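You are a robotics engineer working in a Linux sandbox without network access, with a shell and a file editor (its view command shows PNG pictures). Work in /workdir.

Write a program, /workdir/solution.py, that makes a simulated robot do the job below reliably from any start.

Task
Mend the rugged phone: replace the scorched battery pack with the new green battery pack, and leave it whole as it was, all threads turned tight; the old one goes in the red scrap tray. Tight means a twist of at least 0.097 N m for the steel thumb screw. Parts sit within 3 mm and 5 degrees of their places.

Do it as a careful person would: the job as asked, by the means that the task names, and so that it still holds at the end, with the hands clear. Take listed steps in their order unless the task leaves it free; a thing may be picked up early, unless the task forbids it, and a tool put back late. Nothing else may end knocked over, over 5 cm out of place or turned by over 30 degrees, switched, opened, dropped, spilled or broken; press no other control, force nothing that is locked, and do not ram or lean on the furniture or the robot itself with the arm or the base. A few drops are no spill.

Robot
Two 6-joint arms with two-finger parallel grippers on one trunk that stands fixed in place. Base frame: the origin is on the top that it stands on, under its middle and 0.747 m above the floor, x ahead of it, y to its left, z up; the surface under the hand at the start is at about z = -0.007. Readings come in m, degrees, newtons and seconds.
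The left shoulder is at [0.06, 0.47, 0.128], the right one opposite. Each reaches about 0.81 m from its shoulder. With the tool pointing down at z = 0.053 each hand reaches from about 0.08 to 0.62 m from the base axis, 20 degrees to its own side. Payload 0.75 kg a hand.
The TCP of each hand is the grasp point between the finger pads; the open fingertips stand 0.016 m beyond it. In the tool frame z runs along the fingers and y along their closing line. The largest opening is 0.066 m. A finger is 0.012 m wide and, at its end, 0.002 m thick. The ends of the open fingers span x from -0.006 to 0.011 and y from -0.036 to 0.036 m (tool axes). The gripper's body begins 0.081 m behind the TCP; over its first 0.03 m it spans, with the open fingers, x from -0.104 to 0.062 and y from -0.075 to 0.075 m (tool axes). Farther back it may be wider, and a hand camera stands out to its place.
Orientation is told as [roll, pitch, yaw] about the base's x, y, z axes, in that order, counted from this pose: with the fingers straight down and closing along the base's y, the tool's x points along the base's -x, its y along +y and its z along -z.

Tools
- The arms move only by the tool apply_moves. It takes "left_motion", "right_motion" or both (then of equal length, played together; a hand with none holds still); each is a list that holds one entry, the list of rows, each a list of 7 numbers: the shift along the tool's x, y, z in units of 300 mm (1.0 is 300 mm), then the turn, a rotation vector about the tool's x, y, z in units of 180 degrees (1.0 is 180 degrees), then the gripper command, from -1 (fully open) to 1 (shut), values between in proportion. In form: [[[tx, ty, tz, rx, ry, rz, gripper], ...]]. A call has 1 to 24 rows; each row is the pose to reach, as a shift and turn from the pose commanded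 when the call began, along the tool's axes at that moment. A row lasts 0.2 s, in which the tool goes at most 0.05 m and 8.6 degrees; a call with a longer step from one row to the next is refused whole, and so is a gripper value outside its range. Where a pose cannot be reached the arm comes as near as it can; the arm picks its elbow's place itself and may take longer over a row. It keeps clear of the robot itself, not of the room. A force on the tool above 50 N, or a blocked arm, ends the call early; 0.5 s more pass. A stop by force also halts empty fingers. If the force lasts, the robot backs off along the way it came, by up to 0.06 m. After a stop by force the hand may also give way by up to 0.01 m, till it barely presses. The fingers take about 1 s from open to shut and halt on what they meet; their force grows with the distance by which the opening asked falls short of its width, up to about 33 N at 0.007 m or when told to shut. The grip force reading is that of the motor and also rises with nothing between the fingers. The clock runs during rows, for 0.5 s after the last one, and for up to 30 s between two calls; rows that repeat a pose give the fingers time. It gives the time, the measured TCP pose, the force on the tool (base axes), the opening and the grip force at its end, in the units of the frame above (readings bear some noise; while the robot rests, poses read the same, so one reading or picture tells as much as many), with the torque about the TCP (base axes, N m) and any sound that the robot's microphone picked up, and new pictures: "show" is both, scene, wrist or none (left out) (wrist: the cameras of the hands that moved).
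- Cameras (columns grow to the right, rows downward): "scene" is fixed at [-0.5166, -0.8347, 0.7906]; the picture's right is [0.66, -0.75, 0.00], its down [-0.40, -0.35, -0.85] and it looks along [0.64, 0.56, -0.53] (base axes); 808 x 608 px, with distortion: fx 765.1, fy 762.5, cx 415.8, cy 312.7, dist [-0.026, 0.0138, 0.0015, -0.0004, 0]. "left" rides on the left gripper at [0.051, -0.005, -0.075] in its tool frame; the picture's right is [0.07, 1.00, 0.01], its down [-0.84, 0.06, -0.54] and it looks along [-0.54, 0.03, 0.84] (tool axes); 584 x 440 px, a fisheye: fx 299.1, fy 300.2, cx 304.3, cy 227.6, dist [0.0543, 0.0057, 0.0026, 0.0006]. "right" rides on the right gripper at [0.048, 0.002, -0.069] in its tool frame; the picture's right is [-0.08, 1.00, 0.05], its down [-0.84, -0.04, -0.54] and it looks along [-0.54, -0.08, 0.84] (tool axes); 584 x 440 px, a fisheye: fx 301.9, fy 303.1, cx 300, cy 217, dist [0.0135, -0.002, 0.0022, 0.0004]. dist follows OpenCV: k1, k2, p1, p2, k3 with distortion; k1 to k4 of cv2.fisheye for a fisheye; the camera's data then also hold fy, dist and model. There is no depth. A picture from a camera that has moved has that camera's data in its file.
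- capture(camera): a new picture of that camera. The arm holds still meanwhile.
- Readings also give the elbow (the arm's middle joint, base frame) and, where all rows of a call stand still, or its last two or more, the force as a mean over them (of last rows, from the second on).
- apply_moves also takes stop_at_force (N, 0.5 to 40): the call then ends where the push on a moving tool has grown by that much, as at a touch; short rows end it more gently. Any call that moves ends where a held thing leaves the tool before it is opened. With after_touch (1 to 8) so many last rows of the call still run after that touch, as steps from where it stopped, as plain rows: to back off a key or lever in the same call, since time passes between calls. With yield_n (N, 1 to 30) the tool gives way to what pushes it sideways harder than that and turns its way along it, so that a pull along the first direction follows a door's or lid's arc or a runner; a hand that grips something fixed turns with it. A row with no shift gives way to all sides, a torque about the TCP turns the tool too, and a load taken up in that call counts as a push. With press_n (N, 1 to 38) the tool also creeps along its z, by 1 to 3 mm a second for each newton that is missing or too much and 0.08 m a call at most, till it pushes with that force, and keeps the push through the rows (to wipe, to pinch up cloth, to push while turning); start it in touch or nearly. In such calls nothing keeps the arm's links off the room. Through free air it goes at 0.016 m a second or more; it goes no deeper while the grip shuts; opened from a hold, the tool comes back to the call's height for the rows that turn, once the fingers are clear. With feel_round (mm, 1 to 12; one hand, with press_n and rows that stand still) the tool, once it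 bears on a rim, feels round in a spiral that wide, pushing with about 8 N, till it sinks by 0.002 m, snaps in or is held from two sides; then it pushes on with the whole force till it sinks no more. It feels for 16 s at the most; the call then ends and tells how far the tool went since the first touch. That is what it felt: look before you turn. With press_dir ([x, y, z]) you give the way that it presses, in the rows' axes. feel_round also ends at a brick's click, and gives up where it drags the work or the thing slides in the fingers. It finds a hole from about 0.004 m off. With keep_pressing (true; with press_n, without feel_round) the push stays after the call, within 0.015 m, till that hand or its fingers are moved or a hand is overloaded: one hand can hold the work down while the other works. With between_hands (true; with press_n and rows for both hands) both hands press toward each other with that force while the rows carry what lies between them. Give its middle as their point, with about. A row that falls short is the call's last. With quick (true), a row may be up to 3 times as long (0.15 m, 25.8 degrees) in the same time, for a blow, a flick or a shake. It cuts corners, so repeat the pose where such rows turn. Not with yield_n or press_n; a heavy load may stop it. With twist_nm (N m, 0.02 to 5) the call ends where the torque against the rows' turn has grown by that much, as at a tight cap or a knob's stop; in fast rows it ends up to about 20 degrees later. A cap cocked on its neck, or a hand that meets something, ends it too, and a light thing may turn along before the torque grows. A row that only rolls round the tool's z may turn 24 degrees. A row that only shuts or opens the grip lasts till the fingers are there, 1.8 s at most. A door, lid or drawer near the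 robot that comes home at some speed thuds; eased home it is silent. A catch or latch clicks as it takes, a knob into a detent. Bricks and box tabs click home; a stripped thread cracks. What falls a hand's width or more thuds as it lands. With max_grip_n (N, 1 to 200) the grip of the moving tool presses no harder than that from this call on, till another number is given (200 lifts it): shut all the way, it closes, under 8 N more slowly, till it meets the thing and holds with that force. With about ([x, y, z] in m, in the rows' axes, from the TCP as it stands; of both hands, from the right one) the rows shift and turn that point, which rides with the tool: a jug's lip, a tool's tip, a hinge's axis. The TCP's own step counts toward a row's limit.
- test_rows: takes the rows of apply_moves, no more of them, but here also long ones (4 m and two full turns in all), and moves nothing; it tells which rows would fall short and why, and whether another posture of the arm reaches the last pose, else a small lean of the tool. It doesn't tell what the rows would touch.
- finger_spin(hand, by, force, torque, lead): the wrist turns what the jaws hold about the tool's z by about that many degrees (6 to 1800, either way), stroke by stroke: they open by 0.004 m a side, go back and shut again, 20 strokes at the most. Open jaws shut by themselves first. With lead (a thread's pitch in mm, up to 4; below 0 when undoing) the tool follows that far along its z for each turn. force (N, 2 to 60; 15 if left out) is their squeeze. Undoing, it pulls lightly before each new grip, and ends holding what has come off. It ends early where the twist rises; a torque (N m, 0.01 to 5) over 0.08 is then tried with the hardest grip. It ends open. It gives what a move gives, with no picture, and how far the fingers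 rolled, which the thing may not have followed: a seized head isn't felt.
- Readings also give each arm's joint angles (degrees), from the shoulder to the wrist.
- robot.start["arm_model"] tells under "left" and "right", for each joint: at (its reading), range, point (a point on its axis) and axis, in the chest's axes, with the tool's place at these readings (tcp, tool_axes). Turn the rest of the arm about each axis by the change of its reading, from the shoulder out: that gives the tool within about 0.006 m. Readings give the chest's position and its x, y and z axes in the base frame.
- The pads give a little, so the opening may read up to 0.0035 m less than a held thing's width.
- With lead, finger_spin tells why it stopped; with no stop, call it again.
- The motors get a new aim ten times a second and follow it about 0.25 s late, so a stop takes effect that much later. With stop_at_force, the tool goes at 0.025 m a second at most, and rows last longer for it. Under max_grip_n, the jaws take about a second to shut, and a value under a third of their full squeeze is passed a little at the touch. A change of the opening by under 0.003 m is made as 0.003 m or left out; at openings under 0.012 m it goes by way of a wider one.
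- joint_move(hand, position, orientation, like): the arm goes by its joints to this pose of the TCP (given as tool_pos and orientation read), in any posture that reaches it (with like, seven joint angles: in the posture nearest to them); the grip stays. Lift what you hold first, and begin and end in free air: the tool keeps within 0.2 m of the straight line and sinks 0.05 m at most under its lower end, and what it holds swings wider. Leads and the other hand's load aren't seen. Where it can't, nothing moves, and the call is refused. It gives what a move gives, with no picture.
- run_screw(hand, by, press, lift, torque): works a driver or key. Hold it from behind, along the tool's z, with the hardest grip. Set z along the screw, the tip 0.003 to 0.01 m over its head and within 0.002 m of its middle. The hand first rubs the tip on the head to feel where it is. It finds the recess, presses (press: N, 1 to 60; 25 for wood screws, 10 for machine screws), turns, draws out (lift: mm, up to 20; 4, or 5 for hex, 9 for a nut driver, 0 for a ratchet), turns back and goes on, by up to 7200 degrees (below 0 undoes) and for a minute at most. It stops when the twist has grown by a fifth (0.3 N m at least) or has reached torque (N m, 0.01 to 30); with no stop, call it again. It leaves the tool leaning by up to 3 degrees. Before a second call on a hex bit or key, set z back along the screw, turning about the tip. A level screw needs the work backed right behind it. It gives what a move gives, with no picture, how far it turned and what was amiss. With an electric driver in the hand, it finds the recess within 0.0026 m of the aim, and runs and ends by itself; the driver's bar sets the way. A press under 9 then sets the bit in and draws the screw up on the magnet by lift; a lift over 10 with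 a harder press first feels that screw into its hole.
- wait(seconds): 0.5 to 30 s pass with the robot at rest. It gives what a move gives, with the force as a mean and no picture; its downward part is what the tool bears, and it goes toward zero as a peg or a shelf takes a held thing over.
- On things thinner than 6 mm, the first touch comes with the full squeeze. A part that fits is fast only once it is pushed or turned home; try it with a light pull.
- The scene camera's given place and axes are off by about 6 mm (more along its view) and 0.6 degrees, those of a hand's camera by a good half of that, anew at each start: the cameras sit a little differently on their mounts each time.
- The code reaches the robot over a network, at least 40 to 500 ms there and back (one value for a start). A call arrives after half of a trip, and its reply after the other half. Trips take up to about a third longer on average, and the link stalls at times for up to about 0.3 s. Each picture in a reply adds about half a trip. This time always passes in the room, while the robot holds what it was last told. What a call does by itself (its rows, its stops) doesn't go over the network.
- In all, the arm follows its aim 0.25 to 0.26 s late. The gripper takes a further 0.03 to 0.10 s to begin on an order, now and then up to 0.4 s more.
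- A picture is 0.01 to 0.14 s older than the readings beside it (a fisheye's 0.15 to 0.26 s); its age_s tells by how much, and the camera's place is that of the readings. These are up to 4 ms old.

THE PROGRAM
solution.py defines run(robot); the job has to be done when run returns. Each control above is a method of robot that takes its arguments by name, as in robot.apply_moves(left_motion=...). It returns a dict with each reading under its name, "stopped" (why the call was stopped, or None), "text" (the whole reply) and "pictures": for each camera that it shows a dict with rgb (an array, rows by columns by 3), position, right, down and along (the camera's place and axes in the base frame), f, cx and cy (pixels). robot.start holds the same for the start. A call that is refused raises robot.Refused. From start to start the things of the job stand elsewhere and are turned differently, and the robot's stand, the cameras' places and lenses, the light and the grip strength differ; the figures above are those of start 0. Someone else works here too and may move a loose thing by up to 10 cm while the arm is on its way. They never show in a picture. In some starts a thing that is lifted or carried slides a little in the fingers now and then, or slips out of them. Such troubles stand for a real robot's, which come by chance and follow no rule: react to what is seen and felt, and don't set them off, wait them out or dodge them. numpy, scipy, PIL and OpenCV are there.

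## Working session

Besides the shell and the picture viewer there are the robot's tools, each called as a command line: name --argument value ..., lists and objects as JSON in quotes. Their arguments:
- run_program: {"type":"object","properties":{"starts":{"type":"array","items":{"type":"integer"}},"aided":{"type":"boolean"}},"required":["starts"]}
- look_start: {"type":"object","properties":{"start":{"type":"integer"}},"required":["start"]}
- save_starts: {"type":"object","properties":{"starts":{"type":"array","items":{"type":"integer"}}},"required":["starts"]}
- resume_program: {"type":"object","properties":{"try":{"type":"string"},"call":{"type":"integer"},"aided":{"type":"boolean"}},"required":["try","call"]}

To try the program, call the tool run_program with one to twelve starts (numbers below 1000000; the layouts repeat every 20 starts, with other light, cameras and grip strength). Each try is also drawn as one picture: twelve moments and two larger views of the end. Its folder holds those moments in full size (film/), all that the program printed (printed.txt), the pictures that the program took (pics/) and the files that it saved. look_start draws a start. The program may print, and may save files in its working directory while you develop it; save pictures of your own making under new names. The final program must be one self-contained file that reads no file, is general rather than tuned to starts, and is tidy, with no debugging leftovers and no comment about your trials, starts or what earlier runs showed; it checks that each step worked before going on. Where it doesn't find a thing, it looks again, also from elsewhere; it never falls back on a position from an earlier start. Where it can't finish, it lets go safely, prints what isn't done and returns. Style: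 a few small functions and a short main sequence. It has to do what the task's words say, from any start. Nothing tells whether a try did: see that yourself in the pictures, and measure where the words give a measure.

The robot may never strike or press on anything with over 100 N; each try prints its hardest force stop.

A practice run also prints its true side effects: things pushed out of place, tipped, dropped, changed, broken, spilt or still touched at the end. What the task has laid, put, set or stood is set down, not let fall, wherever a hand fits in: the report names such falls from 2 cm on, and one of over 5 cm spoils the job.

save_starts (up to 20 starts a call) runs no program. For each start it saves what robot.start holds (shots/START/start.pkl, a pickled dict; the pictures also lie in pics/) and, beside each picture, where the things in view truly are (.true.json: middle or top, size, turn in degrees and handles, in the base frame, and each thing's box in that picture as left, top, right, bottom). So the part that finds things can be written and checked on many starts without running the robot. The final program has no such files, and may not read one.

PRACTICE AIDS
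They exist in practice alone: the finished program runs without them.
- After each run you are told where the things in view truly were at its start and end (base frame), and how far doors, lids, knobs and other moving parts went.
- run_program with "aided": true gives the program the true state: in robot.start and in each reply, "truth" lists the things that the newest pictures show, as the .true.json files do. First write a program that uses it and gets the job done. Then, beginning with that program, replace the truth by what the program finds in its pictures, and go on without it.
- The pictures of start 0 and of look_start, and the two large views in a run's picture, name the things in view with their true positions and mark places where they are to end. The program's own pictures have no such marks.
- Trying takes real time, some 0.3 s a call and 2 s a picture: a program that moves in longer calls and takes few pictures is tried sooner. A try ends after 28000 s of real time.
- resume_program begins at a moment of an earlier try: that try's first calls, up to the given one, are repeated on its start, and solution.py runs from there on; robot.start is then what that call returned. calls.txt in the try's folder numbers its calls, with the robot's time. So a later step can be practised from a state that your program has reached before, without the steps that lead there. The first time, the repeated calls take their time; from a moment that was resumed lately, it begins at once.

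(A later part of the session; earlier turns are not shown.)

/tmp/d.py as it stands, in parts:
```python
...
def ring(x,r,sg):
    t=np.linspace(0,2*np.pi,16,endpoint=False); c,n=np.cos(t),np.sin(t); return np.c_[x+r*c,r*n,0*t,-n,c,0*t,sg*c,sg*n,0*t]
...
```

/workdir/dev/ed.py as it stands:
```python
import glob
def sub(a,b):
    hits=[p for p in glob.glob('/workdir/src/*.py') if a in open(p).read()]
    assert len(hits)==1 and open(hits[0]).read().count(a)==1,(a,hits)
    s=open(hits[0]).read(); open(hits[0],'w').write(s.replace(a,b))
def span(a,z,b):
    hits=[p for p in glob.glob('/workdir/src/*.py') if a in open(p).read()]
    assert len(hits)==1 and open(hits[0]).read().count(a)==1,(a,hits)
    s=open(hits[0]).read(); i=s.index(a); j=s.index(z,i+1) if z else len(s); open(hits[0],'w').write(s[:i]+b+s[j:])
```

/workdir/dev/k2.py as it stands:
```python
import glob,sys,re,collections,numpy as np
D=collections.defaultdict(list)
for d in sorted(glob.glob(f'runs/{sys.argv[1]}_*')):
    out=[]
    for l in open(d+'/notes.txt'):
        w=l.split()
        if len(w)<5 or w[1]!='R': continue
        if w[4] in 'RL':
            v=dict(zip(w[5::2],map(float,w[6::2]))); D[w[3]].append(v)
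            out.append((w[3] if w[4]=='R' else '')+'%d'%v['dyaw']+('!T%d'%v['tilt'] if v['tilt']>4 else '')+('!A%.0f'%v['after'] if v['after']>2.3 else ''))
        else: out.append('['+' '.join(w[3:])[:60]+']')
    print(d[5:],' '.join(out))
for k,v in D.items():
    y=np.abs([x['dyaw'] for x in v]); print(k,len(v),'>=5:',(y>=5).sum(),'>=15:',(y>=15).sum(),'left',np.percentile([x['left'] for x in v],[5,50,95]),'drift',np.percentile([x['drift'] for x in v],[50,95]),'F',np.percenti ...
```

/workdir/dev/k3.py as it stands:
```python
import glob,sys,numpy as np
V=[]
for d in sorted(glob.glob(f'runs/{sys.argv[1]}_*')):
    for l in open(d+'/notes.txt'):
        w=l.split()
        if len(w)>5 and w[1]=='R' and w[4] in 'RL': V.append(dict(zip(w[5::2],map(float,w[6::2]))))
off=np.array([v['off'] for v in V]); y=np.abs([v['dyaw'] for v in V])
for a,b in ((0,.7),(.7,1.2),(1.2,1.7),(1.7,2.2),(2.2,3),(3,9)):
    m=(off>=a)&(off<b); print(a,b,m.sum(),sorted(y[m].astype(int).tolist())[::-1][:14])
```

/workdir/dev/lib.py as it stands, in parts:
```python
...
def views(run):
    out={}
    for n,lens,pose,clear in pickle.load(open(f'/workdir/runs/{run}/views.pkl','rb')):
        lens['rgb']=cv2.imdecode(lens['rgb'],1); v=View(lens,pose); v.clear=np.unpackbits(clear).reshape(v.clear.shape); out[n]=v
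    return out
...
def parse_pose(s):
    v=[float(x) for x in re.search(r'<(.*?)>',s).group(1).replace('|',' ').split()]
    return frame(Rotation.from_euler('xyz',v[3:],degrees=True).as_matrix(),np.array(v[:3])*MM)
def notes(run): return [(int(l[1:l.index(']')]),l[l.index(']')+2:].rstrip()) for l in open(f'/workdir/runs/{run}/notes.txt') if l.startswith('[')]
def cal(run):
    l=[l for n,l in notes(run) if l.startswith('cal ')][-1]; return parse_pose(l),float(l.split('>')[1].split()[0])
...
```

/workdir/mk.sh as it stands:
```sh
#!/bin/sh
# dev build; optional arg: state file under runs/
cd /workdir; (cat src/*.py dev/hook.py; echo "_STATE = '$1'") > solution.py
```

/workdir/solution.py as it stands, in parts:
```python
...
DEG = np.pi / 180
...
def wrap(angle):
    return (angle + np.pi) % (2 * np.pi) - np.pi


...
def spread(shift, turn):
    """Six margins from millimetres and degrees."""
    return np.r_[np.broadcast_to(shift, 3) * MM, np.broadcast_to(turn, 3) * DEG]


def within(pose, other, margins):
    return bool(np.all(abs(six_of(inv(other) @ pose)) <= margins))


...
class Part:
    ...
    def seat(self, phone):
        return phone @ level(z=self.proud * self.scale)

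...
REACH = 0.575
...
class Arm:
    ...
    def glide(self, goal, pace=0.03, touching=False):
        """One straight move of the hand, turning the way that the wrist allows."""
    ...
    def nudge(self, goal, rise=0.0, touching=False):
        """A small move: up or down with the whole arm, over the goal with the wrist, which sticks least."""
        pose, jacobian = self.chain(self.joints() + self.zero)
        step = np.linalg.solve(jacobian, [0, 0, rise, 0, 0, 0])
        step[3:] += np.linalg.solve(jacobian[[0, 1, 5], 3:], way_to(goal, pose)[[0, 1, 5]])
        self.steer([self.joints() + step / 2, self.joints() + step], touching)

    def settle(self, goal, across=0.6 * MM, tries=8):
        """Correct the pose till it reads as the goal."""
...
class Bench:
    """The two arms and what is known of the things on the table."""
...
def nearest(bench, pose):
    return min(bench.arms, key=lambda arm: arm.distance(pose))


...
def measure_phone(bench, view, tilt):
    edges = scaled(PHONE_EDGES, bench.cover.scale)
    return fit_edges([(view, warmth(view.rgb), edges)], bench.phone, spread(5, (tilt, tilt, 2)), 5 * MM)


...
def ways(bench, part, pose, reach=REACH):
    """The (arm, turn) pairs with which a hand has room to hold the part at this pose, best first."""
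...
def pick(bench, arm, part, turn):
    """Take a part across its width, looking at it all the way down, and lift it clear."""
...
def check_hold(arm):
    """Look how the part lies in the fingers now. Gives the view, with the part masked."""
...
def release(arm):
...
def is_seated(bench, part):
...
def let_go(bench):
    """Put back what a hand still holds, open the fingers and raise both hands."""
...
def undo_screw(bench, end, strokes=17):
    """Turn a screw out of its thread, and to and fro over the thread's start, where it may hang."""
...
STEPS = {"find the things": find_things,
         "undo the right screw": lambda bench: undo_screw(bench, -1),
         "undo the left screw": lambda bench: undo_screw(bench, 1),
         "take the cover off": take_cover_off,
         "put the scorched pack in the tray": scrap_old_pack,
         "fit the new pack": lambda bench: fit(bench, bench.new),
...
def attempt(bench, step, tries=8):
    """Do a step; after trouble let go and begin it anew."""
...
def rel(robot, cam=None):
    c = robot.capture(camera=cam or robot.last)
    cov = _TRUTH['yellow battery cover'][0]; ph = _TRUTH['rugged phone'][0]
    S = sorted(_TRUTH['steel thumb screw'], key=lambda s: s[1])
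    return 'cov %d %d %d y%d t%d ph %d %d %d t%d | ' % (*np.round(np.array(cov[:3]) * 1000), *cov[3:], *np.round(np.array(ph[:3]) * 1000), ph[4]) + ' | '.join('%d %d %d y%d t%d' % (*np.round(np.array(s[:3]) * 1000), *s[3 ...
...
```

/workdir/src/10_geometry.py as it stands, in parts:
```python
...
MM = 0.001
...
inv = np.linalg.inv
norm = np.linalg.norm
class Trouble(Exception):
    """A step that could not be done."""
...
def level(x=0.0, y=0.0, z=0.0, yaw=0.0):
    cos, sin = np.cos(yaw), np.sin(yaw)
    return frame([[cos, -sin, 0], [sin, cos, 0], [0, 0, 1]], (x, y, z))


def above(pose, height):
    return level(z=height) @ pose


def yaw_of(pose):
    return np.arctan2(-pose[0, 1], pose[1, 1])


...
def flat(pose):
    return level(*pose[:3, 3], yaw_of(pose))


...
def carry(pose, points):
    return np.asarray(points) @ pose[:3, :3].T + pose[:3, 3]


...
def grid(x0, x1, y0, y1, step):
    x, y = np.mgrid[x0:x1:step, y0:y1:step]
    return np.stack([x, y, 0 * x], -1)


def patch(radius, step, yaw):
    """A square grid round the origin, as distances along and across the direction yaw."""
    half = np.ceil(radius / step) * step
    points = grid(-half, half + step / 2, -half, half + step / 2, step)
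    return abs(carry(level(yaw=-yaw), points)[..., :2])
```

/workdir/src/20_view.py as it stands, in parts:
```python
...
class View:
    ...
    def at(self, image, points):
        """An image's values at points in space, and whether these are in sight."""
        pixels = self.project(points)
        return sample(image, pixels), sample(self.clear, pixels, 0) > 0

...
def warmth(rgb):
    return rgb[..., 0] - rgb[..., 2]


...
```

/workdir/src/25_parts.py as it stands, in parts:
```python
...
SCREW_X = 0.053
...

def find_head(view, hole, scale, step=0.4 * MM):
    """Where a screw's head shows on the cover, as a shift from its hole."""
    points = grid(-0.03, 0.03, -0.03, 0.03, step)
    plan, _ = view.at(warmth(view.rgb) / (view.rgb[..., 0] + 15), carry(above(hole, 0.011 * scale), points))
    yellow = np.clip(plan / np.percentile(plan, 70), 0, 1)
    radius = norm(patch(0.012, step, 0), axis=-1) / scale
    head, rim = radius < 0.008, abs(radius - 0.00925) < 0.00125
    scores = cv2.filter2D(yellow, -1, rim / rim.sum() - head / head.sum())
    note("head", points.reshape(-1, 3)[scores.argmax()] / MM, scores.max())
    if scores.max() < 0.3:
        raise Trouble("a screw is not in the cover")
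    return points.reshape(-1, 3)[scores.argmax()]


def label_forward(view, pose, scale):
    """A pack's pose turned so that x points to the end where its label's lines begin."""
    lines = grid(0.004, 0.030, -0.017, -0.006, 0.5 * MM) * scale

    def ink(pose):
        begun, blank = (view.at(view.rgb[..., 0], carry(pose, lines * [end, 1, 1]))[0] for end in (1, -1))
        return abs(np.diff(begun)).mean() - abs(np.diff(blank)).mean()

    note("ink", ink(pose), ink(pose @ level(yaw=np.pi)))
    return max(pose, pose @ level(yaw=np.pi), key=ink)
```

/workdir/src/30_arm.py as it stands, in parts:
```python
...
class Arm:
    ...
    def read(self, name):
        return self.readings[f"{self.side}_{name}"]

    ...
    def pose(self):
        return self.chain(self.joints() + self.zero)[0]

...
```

View /workdir/pics/m.png

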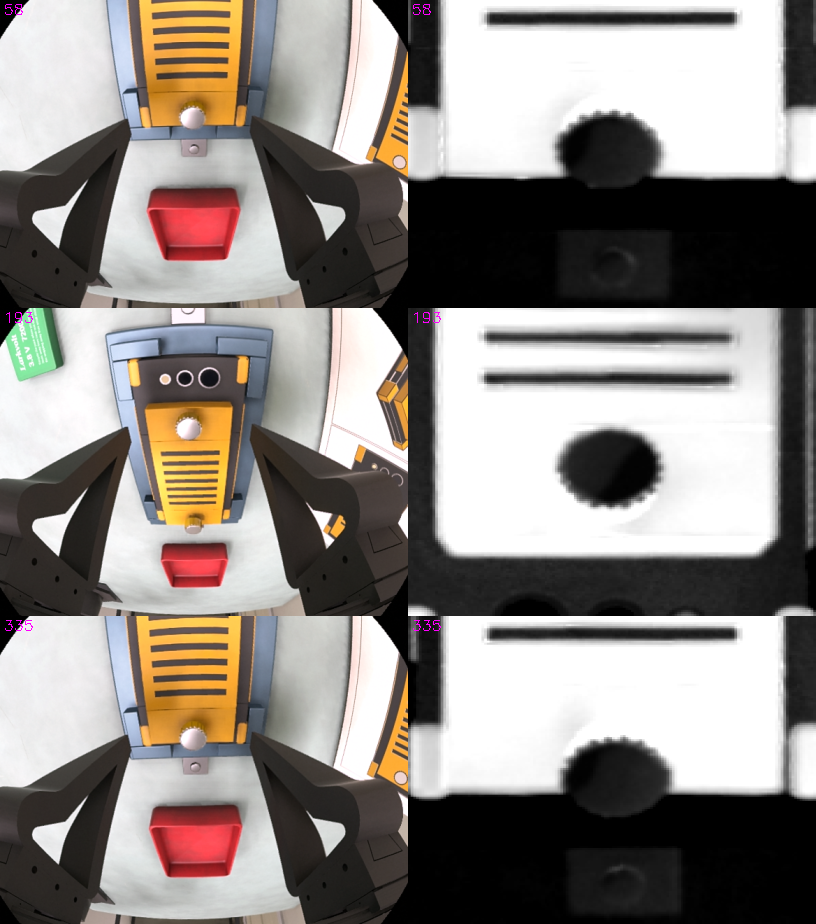

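```bash
cd /workdir && python - <<'E'
exec(open('/workdir/dev/ed.py').read())
span('def find_head(', 'def label_forward', '''def find_head(view, hole, scale, step=0.4 * MM):
    """Where a screw's head shows on the cover, as a shift from its hole."""
    points = grid(-0.022, 0.022, -0.022, 0.022, step)
    plan, _ = view.at(warmth(view.rgb) / (view.rgb[..., 0] + 15), carry(above(hole, 0.011 * scale), points))
    yellow = np.clip(plan / np.percentile(plan, 75), 0, 1)
    radius = norm(patch(0.012, step, 0), axis=-1) / scale
    head, rim = (cv2.filter2D(yellow, -1, ring / ring.sum()) for ring in (radius < 0.008, abs(radius - 0.00925) < 0.00125))
    scores = (rim - head) * (head < 0.35) * (norm(points, axis=-1) < 0.01)
    note("head", points.reshape(-1, 3)[scores.argmax()] / MM, head.flat[scores.argmax()], scores.max())
    if scores.max() < 0.25:
        raise Trouble("a screw is not in the cover")
    return points.reshape(-1, 3)[scores.argmax()]


''')
E
cat > dev/heads.py <<'E'
exec(open('/workdir/dev/lib.py').read())
out=[]
def note(*a): out.append(a)
G=[]
for run in [d[5:] for p in sys.argv[1].split(',') for d in sorted(glob.glob(f'runs/{p}*'))]:
    V=views(run); N=notes(run); _,sc=cal(run)
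    for n,l in [(n,l) for n,l in N if l.startswith('head')]:
        v=V[n]; cov=parse_pose([l for m,l in N if m==n and l.startswith('see cover')][0])
        left=np.cos(yaw_of(cov)-np.arctan2(v.pose[1,2],v.pose[0,2]))<0
        end=np.sign(carry(inv(cov),v.pose[:3,3])[0]+(-.051 if left else .051))
        hole=flat(cov@level(end*SCREW_X*sc,yaw=np.pi*left))
        try: s=find_head(v,hole,sc); ok=abs(s[1])<2.5*MM and norm(s)<4*MM
        except Trouble: ok=None
        if ok: G.append([*out[-1][1][:2],*out[-1][2:]])
        else: print(run,n,ok,out[-1][1:],'|',l)
print(len(G),np.percentile(G,[0,5,50,95,100],axis=0))
E
python dev/heads.py 031,038
```

```text
031_start206 444 None (array([-22., -22.,  -0.]), np.float32(0.7991785), np.float32(0.0)) | head [17.2 29.6  0. ] 0.3788
031_start206 463 False (array([-3.6, -4.4, -0. ]), np.float32(0.19435725), np.float32(0.5117134)) | head [-3.6 -4.4 -0. ] 0.5185
031_start206 483 False (array([1.2, 2.8, 0. ]), np.float32(0.23740545), np.float32(0.5144422)) | head [1.2 2.8 0. ] 0.523
031_start206 504 False (array([-0.4, -4.8, -0. ]), np.float32(0.21554892), np.float32(0.5171057)) | head [-0.4 -4.8 -0. ] 0.5246
031_start206 530 False (array([1.2, 2.8, 0. ]), np.float32(0.22293447), np.float32(0.5213708)) | head [1.2 2.8 0. ] 0.53
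031_start206 549 False (array([ 0. , -4.8,  0. ]), np.float32(0.20639959), np.float32(0.5041051)) | head [ 0.  -4.4  0. ] 0.5127
031_start206 570 False (array([0.8, 4.4, 0. ]), np.float32(0.21002942), np.float32(0.5260513)) | head [0.8 4.  0. ] 0.5349
031_start206 590 False (array([ 0.4, -3.6,  0. ]), np.float32(0.22450058), np.float32(0.5113488)) | head [ 0.4 -3.6  0. ] 0.5185
031_start206 611 False (array([1.6, 4. , 0. ]), np.float32(0.23579325), np.float32(0.5114418)) | head [2.  4.4 0. ] 0.5196
031_start206 631 False (array([ 1.6, -4. ,  0. ]), np.float32(0.23327501), np.float32(0.49618685)) | head [ 1.6 -4.   0. ] 0.5064
031_start206 651 False (array([0. , 3.6, 0. ]), np.float32(0.21788284), np.float32(0.5137241)) | head [0.  3.6 0. ] 0.5202
031_start206 673 False (array([-0.8, -5.6, -0. ]), np.float32(0.20139413), np.float32(0.5171323)) | head [-0.8 -5.6 -0. ] 0.5248
031_start206 717 False (array([6.8, 1.2, 0. ]), np.float32(0.26490557), np.float32(0.3883397)) | head [11.2  1.6  0. ] 0.417
031_start206 736 False (array([-4.4, -4. , -0. ]), np.float32(0.19004324), np.float32(0.496529)) | head [-4.4 -4.  -0. ] 0.5032
031_start206 758 False (array([0.4, 3.2, 0. ]), np.float32(0.25557783), np.float32(0.5075531)) | head [0.  3.2 0. ] 0.516
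031_start206 777 False (array([ 1.2, -4.8,  0. ]), np.float32(0.25738037), np.float32(0.506688)) | head [ 1.2 -4.8  0. ] 0.5146
031_start206 799 False (array([-1.2,  3.2, -0. ]), np.float32(0.23162547), np.float32(0.5133219)) | head [-1.2  3.2 -0. ] 0.5198
031_start206 818 False (array([ 0.8, -4.8,  0. ]), np.float32(0.25086427), np.float32(0.505044)) | head [ 0.8 -4.8  0. ] 0.5135
031_start206 837 False (array([-1.2,  4.4, -0. ]), np.float32(0.22031341), np.float32(0.52643406)) | head [-1.2  4.4 -0. ] 0.5328
031_start206 856 False (array([ 3.6, -3.2,  0. ]), np.float32(0.25196797), np.float32(0.5030382)) | head [ 3.6 -3.2  0. ] 0.5126
031_start206 879 False (array([0.8, 2.8, 0. ]), np.float32(0.21624334), np.float32(0.5106739)) | head [0.8 2.8 0. ] 0.5191
031_start206 899 False (array([ 0.4, -4.4,  0. ]), np.float32(0.20719959), np.float32(0.51633894)) | head [ 0.4 -4.4  0. ] 0.5249
031_start206 918 False (array([0.8, 4. , 0. ]), np.float32(0.20693828), np.float32(0.51758164)) | head [0.8 4.  0. ] 0.5254
031_start206 937 False (array([-0.4, -4.4, -0. ]), np.float32(0.18197905), np.float32(0.5085783)) | head [-0.4 -4.4 -0. ] 0.5181
031_start206 959 False (array([0.8, 3.2, 0. ]), np.float32(0.21069834), np.float32(0.52351534)) | head [0.8 3.2 0. ] 0.5306
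031_start206 981 False (array([ 0.8, -5.2,  0. ]), np.float32(0.2125892), np.float32(0.5227542)) | head [ 0.8 -5.2  0. ] 0.5318
031_start206 1000 False (array([1.2, 4.8, 0. ]), np.float32(0.22080371), np.float32(0.51762795)) | head [1.2 4.8 0. ] 0.5262
031_start206 1019 False (array([-1.2, -5.6, -0. ]), np.float32(0.17888092), np.float32(0.5126722)) | head [-1.2 -5.6 -0. ] 0.5217
031_start209 636 None (array([9.6, 0. , 0. ]), np.float32(0.1354127), np.float32(0.20798373)) | head [-15.2  29.6  -0. ] 0.4607
031_start209 657 None (array([ 9.6, -1.6,  0. ]), np.float32(0.12852374), np.float32(0.2131696)) | head [-14.8  29.6  -0. ] 0.4741
031_start209 682 None (array([ 9.6, -1.6,  0. ]), np.float32(0.12375514), np.float32(0.21191688)) | head [-15.2  29.6  -0. ] 0.4753
031_start209 702 None (array([ 9.6, -2. ,  0. ]), np.float32(0.14355937), np.float32(0.20501834)) | head [-14.8  29.6  -0. ] 0.4812
031_start209 725 None (array([9.6, 0.4, 0. ]), np.float32(0.14375997), np.float32(0.20380452)) | head [-14.8  29.6  -0. ] 0.4727
031_start209 746 None (array([9.6, 0.4, 0. ]), np.float32(0.15205516), np.float32(0.20193209)) | head [-14.8  29.6  -0. ] 0.4525
031_start209 766 None (array([ 9.6, -1.6,  0. ]), np.float32(0.14911921), np.float32(0.20136653)) | head [-14.8  29.6  -0. ] 0.4829
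031_start209 786 None (array([ 9.6, -0.4,  0. ]), np.float32(0.13950208), np.float32(0.2053009)) | head [-15.2  29.6  -0. ] 0.4708
031_start209 811 None (array([ 9.6, -2.4,  0. ]), np.float32(0.1477052), np.float32(0.19914064)) | head [-14.4  29.6  -0. ] 0.4673
031_start209 830 None (array([ 9.6, -2.4,  0. ]), np.float32(0.12247293), np.float32(0.21455695)) | head [-14.8  29.6  -0. ] 0.4695
031_start209 851 None (array([ 9.6, -1.6,  0. ]), np.float32(0.13985713), np.float32(0.20488213)) | head [-14.8  29.6  -0. ] 0.4614
031_start209 872 None (array([9.6, 0. , 0. ]), np.float32(0.147341), np.float32(0.2043492)) | head [-14.4  29.6  -0. ] 0.4723
031_start209 896 None (array([ 9.6, -2. ,  0. ]), np.float32(0.12406716), np.float32(0.21386507)) | head [-15.2  29.6  -0. ] 0.4713
031_start209 915 None (array([ 9.6, -2.4,  0. ]), np.float32(0.12871096), np.float32(0.20912316)) | head [-14.8  29.6  -0. ] 0.4737
031_start209 941 None (array([9.6, 1.2, 0. ]), np.float32(0.15261078), np.float32(0.2012654)) | head [-14.8  29.6  -0. ] 0.4527
031_start209 963 None (array([9.6, 0.4, 0. ]), np.float32(0.14237423), np.float32(0.20421715)) | head [-15.2  29.6  -0. ] 0.4622
031_start209 988 None (array([ 9.6, -1.6,  0. ]), np.float32(0.14070055), np.float32(0.20459911)) | head [-14.4  29.6  -0. ] 0.4739
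031_start209 1009 None (array([ 9.6, -2.4,  0. ]), np.float32(0.13757892), np.float32(0.20596732)) | head [-14.8  29.6  -0. ] 0.4687
031_start209 1029 None (array([ 9.6, -1.6,  0. ]), np.float32(0.13782926), np.float32(0.20444708)) | head [-15.6  29.6  -0. ] 0.4542
031_start209 1049 None (array([9.6, 0. , 0. ]), np.float32(0.1351016), np.float32(0.20539953)) | head [-15.2  29.6  -0. ] 0.4698
031_start209 1072 None (array([ 9.6, -1.2,  0. ]), np.float32(0.1393118), np.float32(0.20446931)) | head [-14.8  29.6  -0. ] 0.4701
031_start209 1093 None (array([ 9.6, -2.4,  0. ]), np.float32(0.14310998), np.float32(0.20206624)) | head [-14.   29.6  -0. ] 0.4781
031_start209 1114 None (array([ 9.6, -0.8,  0. ]), np.float32(0.14742436), np.float32(0.20482491)) | head [-14.4  29.6  -0. ] 0.4799
031_start209 1139 None (array([ 9.6, -2. ,  0. ]), np.float32(0.12834269), np.float32(0.21202433)) | head [-14.8  29.6  -0. ] 0.4599
031_start209 1162 None (array([ 9.6, -2. ,  0. ]), np.float32(0.13505702), np.float32(0.207494)) | head [-14.4  29.6  -0. ] 0.4666
031_start209 1184 None (array([ 9.6, -1.6,  0. ]), np.float32(0.1389453), np.float32(0.20458241)) | head [-14.4  29.6  -0. ] 0.4583
031_start209 1205 None (array([ 9.6, -0.8,  0. ]), np.float32(0.13644476), np.float32(0.2080885)) | head [-14.4  29.6  -0. ] 0.4577
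031_start209 1231 None (array([ 9.6, -0.8,  0. ]), np.float32(0.13993253), np.float32(0.20348088)) | head [-14.4  29.6  -0. ] 0.4602
031_start209 1253 None (array([ 9.6, -2.4,  0. ]), np.float32(0.13193837), np.float32(0.20734897)) | head [-14.8  29.6  -0. ] 0.4632
031_start209 1279 None (array([ 9.6, -0.4,  0. ]), np.float32(0.14271139), np.float32(0.20702071)) | head [-14.8  29.6  -0. ] 0.471
031_start209 1302 None (array([ 9.6, -2.4,  0. ]), np.float32(0.13167697), np.float32(0.20671338)) | head [-14.8  29.6  -0. ] 0.4796
031_start209 1323 None (array([9.6, 2.4, 0. ]), np.float32(0.13413663), np.float32(0.21041052)) | head [-14.4 -30.   -0. ] 0.4695
038_start16 620 False (array([-2.4, -2.8, -0. ]), np.float32(0.20299505), np.float32(0.6280179)) | head [-2.4 -2.8 -0. ] 0.645
038_start16 660 False (array([4.4, 1.2, 0. ]), np.float32(0.22373855), np.float32(0.29470193)) | head [4.4 1.2 0. ] 0.3017
038_start200 344 None (array([ 9.6, -1.6,  0. ]), np.float32(0.24433272), np.float32(0.1695144)) | head [11.6 17.6  0. ] 0.2834
038_start3 354 False (array([3.2, 2.8, 0. ]), np.float32(0.09379616), np.float32(0.64784384)) | head [3.2 2.8 0. ] 0.6652
038_start3 733 False (array([ 0.4, -2.8,  0. ]), np.float32(0.17432132), np.float32(0.36747107)) | head [ -9.2 -30.   -0. ] 0.3972
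038_start3 757 False (array([ 0.4, -2.8,  0. ]), np.float32(0.09664817), np.float32(0.53259355)) | head [ 0.4 -2.8  0. ] 0.551
038_start6 667 False (array([-3.2,  3.2, -0. ]), np.float32(0.16707662), np.float32(0.6379795)) | head [-3.2  3.2 -0. ] 0.6514
038_start9 603 None (array([ 9.6, -2.4,  0. ]), np.float32(0.12056464), np.float32(0.21078426)) | head [-16. -30.  -0.] 0.4776
038_start9 625 None (array([9.6, 1.2, 0. ]), np.float32(0.09045253), np.float32(0.21323928)) | head [-16.4 -30.   -0. ] 0.4691
038_start9 647 None (array([9.6, 1.2, 0. ]), np.float32(0.096448444), np.float32(0.21074134)) | head [-16.4 -30.   -0. ] 0.4708
038_start9 699 None (array([9.6, 1.2, 0. ]), np.float32(0.102663115), np.float32(0.20828818)) | head [-16.8 -30.   -0. ] 0.447
038_start9 720 None (array([9.6, 0.4, 0. ]), np.float32(0.106167406), np.float32(0.20028993)) | head [-16.8 -30.   -0. ] 0.4358
038_start9 740 None (array([9.6, 0.8, 0. ]), np.float32(0.09714606), np.float32(0.2049441)) | head [-16.8 -30.   -0. ] 0.4527
038_start9 761 None (array([ 9.6, -0.4,  0. ]), np.float32(0.09677296), np.float32(0.20773992)) | head [-16.8 -30.   -0. ] 0.4367
038_start9 807 None (array([ 9.6, -0.8,  0. ]), np.float32(0.097370595), np.float32(0.2046445)) | head [-17.2 -30.   -0. ] 0.441
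038_start9 828 None (array([9.6, 0. , 0. ]), np.float32(0.09998157), np.float32(0.20336762)) | head [-16.8 -30.   -0. ] 0.4442
038_start9 850 None (array([9.6, 2.4, 0. ]), np.float32(0.09832852), np.float32(0.20518014)) | head [-16.4 -30.   -0. ] 0.4381
038_start9 871 None (array([9.6, 2.4, 0. ]), np.float32(0.0982782), np.float32(0.20649028)) | head [-16.8 -30.   -0. ] 0.4475
038_start9 922 None (array([ 9.6, -0.8,  0. ]), np.float32(0.09777005), np.float32(0.20546646)) | head [-16.4 -30.   -0. ] 0.4401
038_start9 943 None (array([9.6, 0.4, 0. ]), np.float32(0.10432055), np.float32(0.2058582)) | head [-16.4 -30.   -0. ] 0.4437
038_start9 966 None (array([9.6, 0. , 0. ]), np.float32(0.09669845), np.float32(0.20632435)) | head [-16.4 -30.   -0. ] 0.4351
038_start9 986 None (array([9.6, 2.4, 0. ]), np.float32(0.090168044), np.float32(0.20890777)) | head [-15.2 -30.   -0. ] 0.4813
038_start9 1039 None (array([9.6, 2.4, 0. ]), np.float32(0.09702044), np.float32(0.20427689)) | head [-16. -30.  -0.] 0.4941
038_start9 1058 None (array([9.6, 2.4, 0. ]), np.float32(0.095774814), np.float32(0.21003892)) | head [-16. -30.  -0.] 0.4914
038_start9 1078 None (array([9.6, 2.4, 0. ]), np.float32(0.099117726), np.float32(0.2028498)) | head [-16. -30.  -0.] 0.4931
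038_start9 1097 None (array([9.6, 2.4, 0. ]), np.float32(0.09511147), np.float32(0.20742005)) | head [-16. -30.  -0.] 0.4918
213 [[-1.6    -2.4     0.0404  0.4107]
 [-1.6    -1.2     0.0513  0.4272]
 [ 0.      0.      0.143   0.5936]
 [ 1.6     1.2     0.2026  0.7424]
 [ 2.8     1.2     0.2548  0.7791]]
```

```bash
cd /workdir && cat > dev/x.py <<'E'


def _screws():
    return np.array(sorted(_TRUTH['steel thumb screw'], key=lambda s: s[1])) * [1000, 1000, 1000, 1, 1]

def _run(robot):
    bench = Bench(robot)
    for name in list(STEPS)[:3]: attempt(bench, STEPS[name])
    cover = bench.cover
    rng = np.random.default_rng(int(abs(cover.pose[1, 3]) * 1e6))
    is_seated(bench, cover)
    arm, turn = ways(bench, cover, cover.pose, REACH + 0.01)[0]
    for k, kind in enumerate('EEEEEEEEEEEEEEEE'):
        try:
            let_go(bench)
            if not is_seated(bench, cover): note('R', k, kind, 'unseated')
            else: rel(robot, nearest(bench, cover.pose).side); holes = _screws()[:, :2]
            pick(bench, arm, cover, turn)
            d = level(*rng.uniform(-0.6, 0.6, 2) * MM)
            for _ in range(4):
                for _ in range(3):
                    phone, share = measure_phone(bench, check_hold(arm), 0.5)
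                    if share > 0.5: bench.phone = phone
                    goal = cover.seat(bench.phone) @ d @ inv(arm.hold)
                    if within(arm.pose(), above(goal, 13 * MM), spread((0.6, 0.6, 2), (1.5, 1.5, 0.8))): break
                    arm.settle(above(goal, 13 * MM), tries=4)
                rel(robot, arm.side); s0 = _screws(); p0 = arm.pose()
                stop = 6.3 * MM * cover.scale
                arm.nudge(goal, ((goal - arm.pose())[2, 3] + stop) / 2, True)
                mid = (arm.pose() - goal)[2, 3] / MM
                arm.nudge(goal, (goal - arm.pose())[2, 3] + stop, True)
                if (arm.pose() - goal)[2, 3] > 7.2 * MM * cover.scale: arm.nudge(goal, -1.2 * MM, True)
                left = (arm.pose() - goal)[2, 3] / MM / cover.scale
                if left < 7.3: break
                note('R', k, kind, 'c', '%.1f' % left)
                arm.glide(above(arm.pose(), 6 * MM), pace=3 * MM)
            at = (arm.pose() - p0)[:2, 3] / MM
            rel(robot, arm.side); sm = _screws()
            release(arm)
            text = rel(robot, arm.side); s1 = _screws()
            if len(s1) < 2 or len(s0) < 2 or len(sm) < 2: note('R', k, kind, 'missing', text); break
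            if _TRUTH['yellow battery cover'][0][4] > 1: note('R', k, kind, 'covtilt', _TRUTH['yellow battery cover'][0][4])
            for i in range(2):
                off = s0[i, :2] + at[:2] - holes[i]
                note('R', k, kind, 'RL'[i], 'off', '%.1f' % norm(off), 'after', '%.1f' % norm(s1[i, :2] - holes[i]), 'dyaw', '%d' % round(wrap((s1[i, 3] - sm[i, 3]) * DEG) / DEG), 'pre', '%d' % round(wrap((sm[i, 3] - s0[i, 3]) * DEG) / DEG), 'tilt', s1[i, 4], 'mid', '%.1f' % mid, 'left', '%.1f' % left, 'drift', '%.1f' % norm(at), 'F', 0)
            if s1[:, 4].max() > 20: break
            for end in (-1, 1): undo_screw(bench, end, 0)
        except bench.troubles as t:
            note('R', k, kind, 'trouble', t)
E
./mk.sh; cat dev/x.py >> solution.py
```

```text
(no output)
```

run_program --starts '[206,209,6,9,200,10,3,16]' --aided true

```text
start 206: the program ran to its end; ended at 2602 s after 1923 calls; force stops 0; side effects: none; picture: runs/039_start206/film.png
truly, at the start (base frame, m): new green battery pack middle [0.101, 0.222, 0.005], turned 63.0 degrees; yellow battery cover middle [0.299, -0.01, 0.027], turned -84.0 degrees; steel thumb screw middle [0.293, 0.046, 0.032], turned 139.0 degrees; steel thumb screw middle [0.305, -0.066, 0.031], turned -5.0 degrees; red scrap tray top [0.294, -0.252, 0.002], turned -71.0 degrees; rugged phone middle [0.298, 0.003, 0.014], turned -84.0 degrees; red scrap tray middle [0.294, -0.252, 0.012], turned -71.0 degrees; leaflet middle [0.521, -0.068, 0.124], turned -77.0 degrees
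truly, at the end (base frame, m): new green battery pack middle [0.101, 0.222, 0.005], turned 63.0 degrees; yellow battery cover middle [0.3, -0.011, 0.027], turned -84.0 degrees; steel thumb screw middle [0.294, 0.046, 0.034], turned -134.0 degrees; steel thumb screw middle [0.305, -0.067, 0.034], turned 70.0 degrees; red scrap tray top [0.294, -0.252, 0.002], turned -71.0 degrees; rugged phone middle [0.298, 0.002, 0.014], turned -84.0 degrees; red scrap tray middle [0.294, -0.252, 0.012], turned -71.0 degrees; leaflet middle [0.521, -0.068, 0.124], turned -77.0 degrees

start 209: the program ran to its end; ended at 1692 s after 1332 calls; force stops 0; side effects: none; picture: runs/039_start209/film.png
truly, at the start (base frame, m): new green battery pack middle [0.223, 0.171, 0.003], turned 99.0 degrees; yellow battery cover middle [0.358, 0.06, 0.023], turned -83.0 degrees; steel thumb screw middle [0.353, 0.109, 0.025], turned -83.0 degrees; steel thumb screw middle [0.364, 0.011, 0.027], turned -34.0 degrees; red scrap tray top [0.382, -0.156, 0.001], turned -83.0 degrees; leaflet middle [0.544, 0.212, 0.135], turned -73.0 degrees; rugged phone middle [0.357, 0.071, 0.011], turned -83.0 degrees; red scrap tray middle [0.382, -0.156, 0.011], turned -83.0 degrees; screenless blue phone middle [0.228, 0.594, 0.019], turned -74.0 degrees; new white screen middle [0.322, 0.621, 0.017], turned -74.0 degrees; ribbed parts rest middle [0.278, 0.608, 0.006], turned -74.0 degrees
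truly, at the end (base frame, m): new green battery pack middle [0.223, 0.171, 0.003], turned 99.0 degrees; yellow battery cover middle [0.358, 0.059, 0.023], turned -83.0 degrees; steel thumb screw middle [0.217, 0.099, 0.005], turned 69.0 degrees; steel thumb screw middle [0.364, 0.01, 0.03], turned -165.0 degrees; red scrap tray top [0.382, -0.156, 0.001], turned -83.0 degrees; rugged phone middle [0.357, 0.071, 0.011], turned -83.0 degrees; red scrap tray middle [0.382, -0.156, 0.011], turned -83.0 degrees; leaflet middle [0.544, 0.212, 0.135], turned -73.0 degrees

start 6: the program ran to its end; ended at 2861 s after 1869 calls; force stops 0; side effects: none; picture: runs/039_start6/film.png
truly, at the start (base frame, m): new green battery pack middle [0.101, 0.222, 0.005], turned 63.0 degrees; yellow battery cover middle [0.299, -0.01, 0.027], turned -84.0 degrees; steel thumb screw middle [0.293, 0.046, 0.032], turned 139.0 degrees; steel thumb screw middle [0.305, -0.066, 0.031], turned -5.0 degrees; red scrap tray top [0.294, -0.252, 0.002], turned -71.0 degrees; red scrap tray middle [0.294, -0.252, 0.012], turned -71.0 degrees; leaflet middle [0.521, -0.068, 0.124], turned -77.0 degrees; rugged phone middle [0.298, 0.003, 0.014], turned -84.0 degrees; screenless blue phone middle [0.241, 0.522, 0.022], turned -46.0 degrees
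truly, at the end (base frame, m): new green battery pack middle [0.101, 0.222, 0.005], turned 63.0 degrees; yellow battery cover middle [0.298, -0.01, 0.027], turned -85.0 degrees; steel thumb screw middle [0.293, 0.046, 0.034], turned -122.0 degrees; steel thumb screw middle [0.304, -0.066, 0.034], turned -47.0 degrees; red scrap tray top [0.294, -0.252, 0.002], turned -71.0 degrees; rugged phone middle [0.297, 0.003, 0.014], turned -84.0 degrees; red scrap tray middle [0.294, -0.252, 0.012], turned -71.0 degrees; leaflet middle [0.521, -0.068, 0.124], turned -77.0 degrees

start 9: the program ran to its end; ended at 3049 s after 2004 calls; force stops 0; side effects: none; picture: runs/039_start9/film.png
truly, at the start (base frame, m): new green battery pack middle [0.223, 0.171, 0.003], turned 99.0 degrees; yellow battery cover middle [0.358, 0.06, 0.023], turned -83.0 degrees; steel thumb screw middle [0.353, 0.109, 0.025], turned -83.0 degrees; steel thumb screw middle [0.364, 0.01, 0.027], turned -34.0 degrees; red scrap tray top [0.382, -0.156, 0.001], turned -83.0 degrees; red scrap tray middle [0.382, -0.156, 0.011], turned -83.0 degrees; rugged phone middle [0.357, 0.071, 0.011], turned -83.0 degrees; leaflet middle [0.544, 0.212, 0.135], turned -73.0 degrees
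truly, at the end (base frame, m): new green battery pack middle [0.223, 0.171, 0.003], turned 99.0 degrees; yellow battery cover middle [0.359, 0.061, 0.023], turned -84.0 degrees; steel thumb screw middle [0.353, 0.109, 0.03], turned -114.0 degrees; steel thumb screw middle [0.365, 0.011, 0.03], turned -74.0 degrees; red scrap tray top [0.382, -0.156, 0.001], turned -83.0 degrees; rugged phone middle [0.358, 0.071, 0.011], turned -83.0 degrees; leaflet middle [0.544, 0.212, 0.135], turned -73.0 degrees; red scrap tray middle [0.382, -0.156, 0.011], turned -83.0 degrees

start 200: the program ran to its end; ended at 1604 s after 1048 calls; force stops 0; side effects: none; picture: runs/039_start200/film.png
truly, at the start (base frame, m): new green battery pack middle [0.296, 0.003, -0.001], turned -43.0 degrees; yellow battery cover middle [0.327, -0.174, 0.02], turned -95.0 degrees; steel thumb screw middle [0.331, -0.122, 0.023], turned 157.0 degrees; steel thumb screw middle [0.322, -0.225, 0.024], turned -164.0 degrees; red scrap tray top [0.287, -0.411, -0.003], turned -88.0 degrees; screenless blue phone middle [0.412, 0.459, 0.014], turned -137.0 degrees; ribbed parts rest middle [0.446, 0.423, 0.001], turned -137.0 degrees; leaflet middle [0.485, -0.27, 0.123], turned -98.0 degrees; new white screen middle [0.476, 0.39, 0.011], turned -137.0 degrees; red scrap tray middle [0.287, -0.411, 0.007], turned -88.0 degrees; red press pad middle [0.292, 0.616, -0.002], turned -87.0 degrees; leaflet middle [0.655, 0.663, 0.123], turned -95.0 degrees; rugged phone middle [0.328, -0.162, 0.008], turned -95.0 degrees; black pressure bar middle [0.287, 0.81, -0.002], turned -97.0 degrees
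truly, at the end (base frame, m): new green battery pack middle [0.296, 0.003, -0.001], turned -43.0 degrees; yellow battery cover middle [0.325, -0.174, 0.02], turned -94.0 degrees; steel thumb screw middle [0.256, -0.045, 0.005], turned 109.0 degrees; steel thumb screw middle [0.322, -0.225, 0.027], turned 58.0 degrees; red scrap tray top [0.287, -0.411, -0.003], turned -88.0 degrees; rugged phone middle [0.327, -0.162, 0.008], turned -95.0 degrees; leaflet middle [0.485, -0.27, 0.123], turned -98.0 degrees; red scrap tray middle [0.287, -0.411, 0.007], turned -88.0 degrees; screenless blue phone middle [0.412, 0.459, 0.014], turned -137.0 degrees; ribbed parts rest middle [0.446, 0.423, 0.001], turned -137.0 degrees; new white screen middle [0.476, 0.39, 0.011], turned -137.0 degrees; red press pad middle [0.292, 0.616, -0.002], turned -87.0 degrees

start 10: the program ran to its end; ended at 2626 s after 1945 calls; force stops 0; side effects: none; picture: runs/039_start10/film.png
truly, at the start (base frame, m): new green battery pack middle [0.156, 0.209, -0.003], turned 137.0 degrees; yellow battery cover middle [0.241, -0.019, 0.02], turned -96.0 degrees; steel thumb screw middle [0.248, 0.038, 0.025], turned 132.0 degrees; steel thumb screw middle [0.235, -0.076, 0.023], turned -96.0 degrees; red scrap tray top [0.182, -0.237, -0.005], turned -98.0 degrees; leaflet middle [0.44, 0.006, 0.128], turned -96.0 degrees; rugged phone middle [0.243, -0.006, 0.007], turned -96.0 degrees; red scrap tray middle [0.182, -0.237, 0.005], turned -98.0 degrees
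truly, at the end (base frame, m): new green battery pack middle [0.156, 0.209, -0.003], turned 137.0 degrees; yellow battery cover middle [0.241, -0.017, 0.02], turned -97.0 degrees; steel thumb screw middle [0.248, 0.039, 0.028], turned 159.0 degrees; steel thumb screw middle [0.235, -0.075, 0.028], turned -146.0 degrees; red scrap tray top [0.182, -0.237, -0.005], turned -98.0 degrees; rugged phone middle [0.243, -0.005, 0.007], turned -96.0 degrees; leaflet middle [0.44, 0.006, 0.128], turned -96.0 degrees; red scrap tray middle [0.182, -0.237, 0.005], turned -98.0 degrees

start 3: the program ran to its end; ended at 2266 s after 1637 calls; force stops 0; side effects: none; picture: runs/039_start3/film.png
truly, at the start (base frame, m): new green battery pack middle [0.368, 0.026, 0.003], turned 19.0 degrees; yellow battery cover middle [0.301, -0.12, 0.024], turned -93.0 degrees; steel thumb screw middle [0.304, -0.068, 0.028], turned -10.0 degrees; steel thumb screw middle [0.299, -0.171, 0.027], turned 38.0 degrees; red scrap tray top [0.254, -0.348, 0.001], turned -100.0 degrees; rugged phone middle [0.302, -0.108, 0.012], turned -93.0 degrees; leaflet middle [0.541, -0.051, 0.139], turned -94.0 degrees; red scrap tray middle [0.254, -0.348, 0.012], turned -100.0 degrees
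truly, at the end (base frame, m): new green battery pack middle [0.368, 0.026, 0.003], turned 19.0 degrees; yellow battery cover middle [0.302, -0.121, 0.024], turned -92.0 degrees; steel thumb screw middle [0.304, -0.069, 0.03], turned 9.0 degrees; steel thumb screw middle [0.299, -0.172, 0.03], turned 94.0 degrees; red scrap tray top [0.254, -0.348, 0.001], turned -100.0 degrees; rugged phone middle [0.302, -0.109, 0.012], turned -93.0 degrees; screenless blue phone middle [0.315, 0.48, 0.021], turned -69.0 degrees; leaflet middle [0.541, -0.051, 0.139], turned -94.0 degrees; ribbed parts rest middle [0.362, 0.498, 0.007], turned -69.0 degrees; red scrap tray middle [0.254, -0.348, 0.012], turned -100.0 degrees

start 16: the program ran to its end; ended at 2623 s after 1682 calls; force stops 0; side effects: none; picture: runs/039_start16/film.png
truly, at the start (base frame, m): new green battery pack middle [0.227, -0.173, 0.005], turned 105.0 degrees; yellow battery cover middle [0.323, -0.151, 0.026], turned -93.0 degrees; steel thumb screw middle [0.326, -0.1, 0.029], turned -111.0 degrees; steel thumb screw middle [0.32, -0.202, 0.029], turned -118.0 degrees; red scrap tray top [0.28, -0.38, 0.003], turned -113.0 degrees; new white screen middle [0.357, 0.473, 0.018], turned -53.0 degrees; ribbed parts rest middle [0.322, 0.446, 0.008], turned -53.0 degrees; screenless blue phone middle [0.283, 0.417, 0.02], turned -53.0 degrees; red scrap tray middle [0.28, -0.38, 0.014], turned -113.0 degrees; red press pad middle [0.272, 0.641, 0.004], turned -120.0 degrees; leaflet middle [0.623, 0.696, 0.122], turned -93.0 degrees; rugged phone middle [0.324, -0.139, 0.014], turned -93.0 degrees; leaflet middle [0.532, -0.085, 0.122], turned -98.0 degrees
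truly, at the end (base frame, m): new green battery pack middle [0.227, -0.173, 0.005], turned 105.0 degrees; yellow battery cover middle [0.323, -0.151, 0.026], turned -93.0 degrees; steel thumb screw middle [0.325, -0.101, 0.033], turned -131.0 degrees; steel thumb screw middle [0.32, -0.203, 0.033], turned -39.0 degrees; red scrap tray top [0.28, -0.38, 0.003], turned -113.0 degrees; rugged phone middle [0.323, -0.14, 0.014], turned -93.0 degrees; screenless blue phone middle [0.283, 0.417, 0.02], turned -53.0 degrees; leaflet middle [0.532, -0.085, 0.122], turned -98.0 degrees; ribbed parts rest middle [0.322, 0.446, 0.008], turned -53.0 degrees; new white screen middle [0.357, 0.473, 0.018], turned -53.0 degrees; red scrap tray middle [0.28, -0.38, 0.014], turned -113.0 degrees
```

```bash
cd /workdir; python dev/k2.py 039; python dev/k3.py 039
```

```text
039_start10 [E c 8.8] [E c 8.6] E0 0 E-1 0 E0 0 [E c 8.8] E0 -8 [E c 8.3] [E c 7.9] [E c 8.4] [E c 8.4] [E covtilt 7] E1!T7!A4 2!T11!A4 [E c 9.3] [E c 7.9] [E c 9.7] [E c 10.0] [E covtilt 4] E-1!A7 1!T10!A7 E0 0 E-2 0 [E c 9.0] [E c 9.5] [E c 8.8] [E c 9.3] [E covtilt 4] E-1!A5 0!T14!A6 [E c 8.2] E1!A4 1 E0 0 [E c 9.1] [E c 9.8] [E c 9.9] [E c 9.6] [E covtilt 4] E-1!A6 3!T15!A6 [E c 10.1] [E covtilt 4] E0 0 E0 2 [E c 8.8] [E c 8.2] [E trouble stopped in row 3 (right hand): the held thing left] [E c 8.3] [E c 7.8] [E c 9.1] [E c 8.2] [E covtilt 4] E-1!A4 0!T17!A5 [E trouble a screw does not sit in its hole]
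039_start16 [E c 7.7] [E c 8.2] [E c 7.6] E0 0 E0 0 E0 0 E0 0 E0 0 [E c 8.0] E0 0 [E c 8.1] E0 0 E0 0 E0 0!A3 E0 0 E0 0 E0 0 E0 0 E0 0 E0 0 E0 0
039_start200 [E trouble stopped in row 1 (right hand): the held thing left] E0 0 [E c 7.7] [E c 7.8] [E c 8.5] [E c 7.7] E0 6!T12!A3 [E c 8.5] [E c 7.9] [E c 8.2] E0 0 [E c 7.7] E-6 12 E1 2 E0 0 E0 0 E0 -165!T180!A108
039_start206 E0 1 [E c 8.7] [E c 8.8] E0 1 [E c 8.1] [E c 9.1] [E c 9.6] E6 -13 [E c 8.6] [E c 9.7] E0 0 [E c 8.8] E0 0 E9 4 E0 -1 E-1 -2 E0 0 [E c 11.3] E0 0 E0 -2 [E c 9.7] E0 0 [E c 8.7] [E c 9.3] [E c 9.7] [E c 10.2] [E covtilt 8] E0!T8!A3 1!T9!A3 [E trouble the phone still hung on the cover] [E c 9.9] [E c 10.5] [E c 10.2] [E c 8.2] E-12 -1 [E c 7.6] [E c 7.4] [E c 10.6] E0 0
039_start209 [E c 8.9] [E c 8.9] [E c 8.8] E0 0 [E c 10.0] E0 0 [E c 8.7] [E c 8.7] [E c 8.8] [E c 7.3] E0 -7 E0 0 [E c 9.1] [E c 8.9] [E c 7.8] [E c 10.0] E-2 -1 E-2 1 [E c 7.3] E4 4!T12!A3 [E c 7.3] [E c 8.6] E0 0 [E c 8.9] E0 1 [E c 7.5] [E c 8.2] E-1 0 [E c 8.4] E0 44!T90!A136
039_start3 E-1 15 [E c 8.4] E-1 -1 E0 0 E2 0 E-1 1 E0 0 [E c 8.4] [E c 7.8] E0 1 [E c 8.2] E0 0 E0 0 [E c 7.8] E0 -13 [E c 7.8] [E c 8.4] E0 -2 E0 0 E2 2 E0 0 E0 0 E0 0
039_start6 [E c 7.9] E-3 0 E0 -7 E1 -2 [E c 7.5] [E c 8.3] [E c 9.1] E-5 -1 E0 0 E2!T12!A3 18!T12 [E trouble the phone still hung on the cover] [E trouble stopped in row 3 (right hand): the held thing left] [E trouble the phone still hung on the cover] E-3 -16 [E c 8.5] E-1 0 [E c 8.1] [E c 8.6] [E c 9.5] [E c 8.3] [E covtilt 8] E1!T11!A5 -1!T11!A5 E0 0 [E c 8.1] [E c 7.9] E0 0 E-1 -1 [E c 8.8] [E c 7.9] E-1 2
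039_start9 E0 0 [E c 8.8] [E c 7.8] [E c 9.2] [E c 9.3] E3 -9 [E c 9.3] [E c 9.4] [E c 9.8] E-5 0 E0 0 [E c 8.6] [E c 8.8] [E c 8.3] [E c 8.2] E6 0!T12!A3 [E c 9.2] [E c 9.6] [E c 9.3] [E c 9.5] [E covtilt 7] E-1!T11!A8 0!T7!A10 [E trouble stopped in row 4 (left hand): the held thing left ] [E unseated] E0 1 [E c 9.1] [E c 10.0] [E c 7.6] E0 0 [E c 8.2] [E c 7.6] E0 0 [E c 7.7] [E c 8.8] [E c 10.4] E0 0 [E c 8.6] E0 0 [E c 9.5] [E c 8.8] E0 0 [E c 10.1] [E c 9.0] [E c 10.7] E0 1 [E c 7.4] [E c 8.9] [E c 7.8] E-1 0 [E c 11.0] E0 0 [E c 8.7] [E c 9.5] [E c 9.9] [E c 9.9] E-1 4
E 220 >=5: 20 >=15: 5 left [4.9 6.4 9.5] drift [0.75 2.2 ] F [0. 0.]
0 0.7 31 [18, 1, 1, 1, 0, 0, 0, 0, 0, 0, 0, 0, 0, 0]
0.7 1.2 57 [13, 13, 5, 5, 3, 2, 2, 2, 2, 2, 1, 1, 1, 1]
1.2 1.7 48 [15, 12, 9, 7, 4, 3, 2, 2, 2, 2, 1, 1, 1, 1]
1.7 2.2 35 [165, 7, 6, 6, 4, 2, 2, 2, 2, 1, 1, 1, 1, 1]
2.2 3 33 [16, 9, 8, 6, 6, 4, 4, 3, 2, 1, 1, 1, 1, 1]
3 9 16 [44, 12, 3, 2, 1, 1, 1, 1, 1, 1, 1, 1, 1, 0]
```

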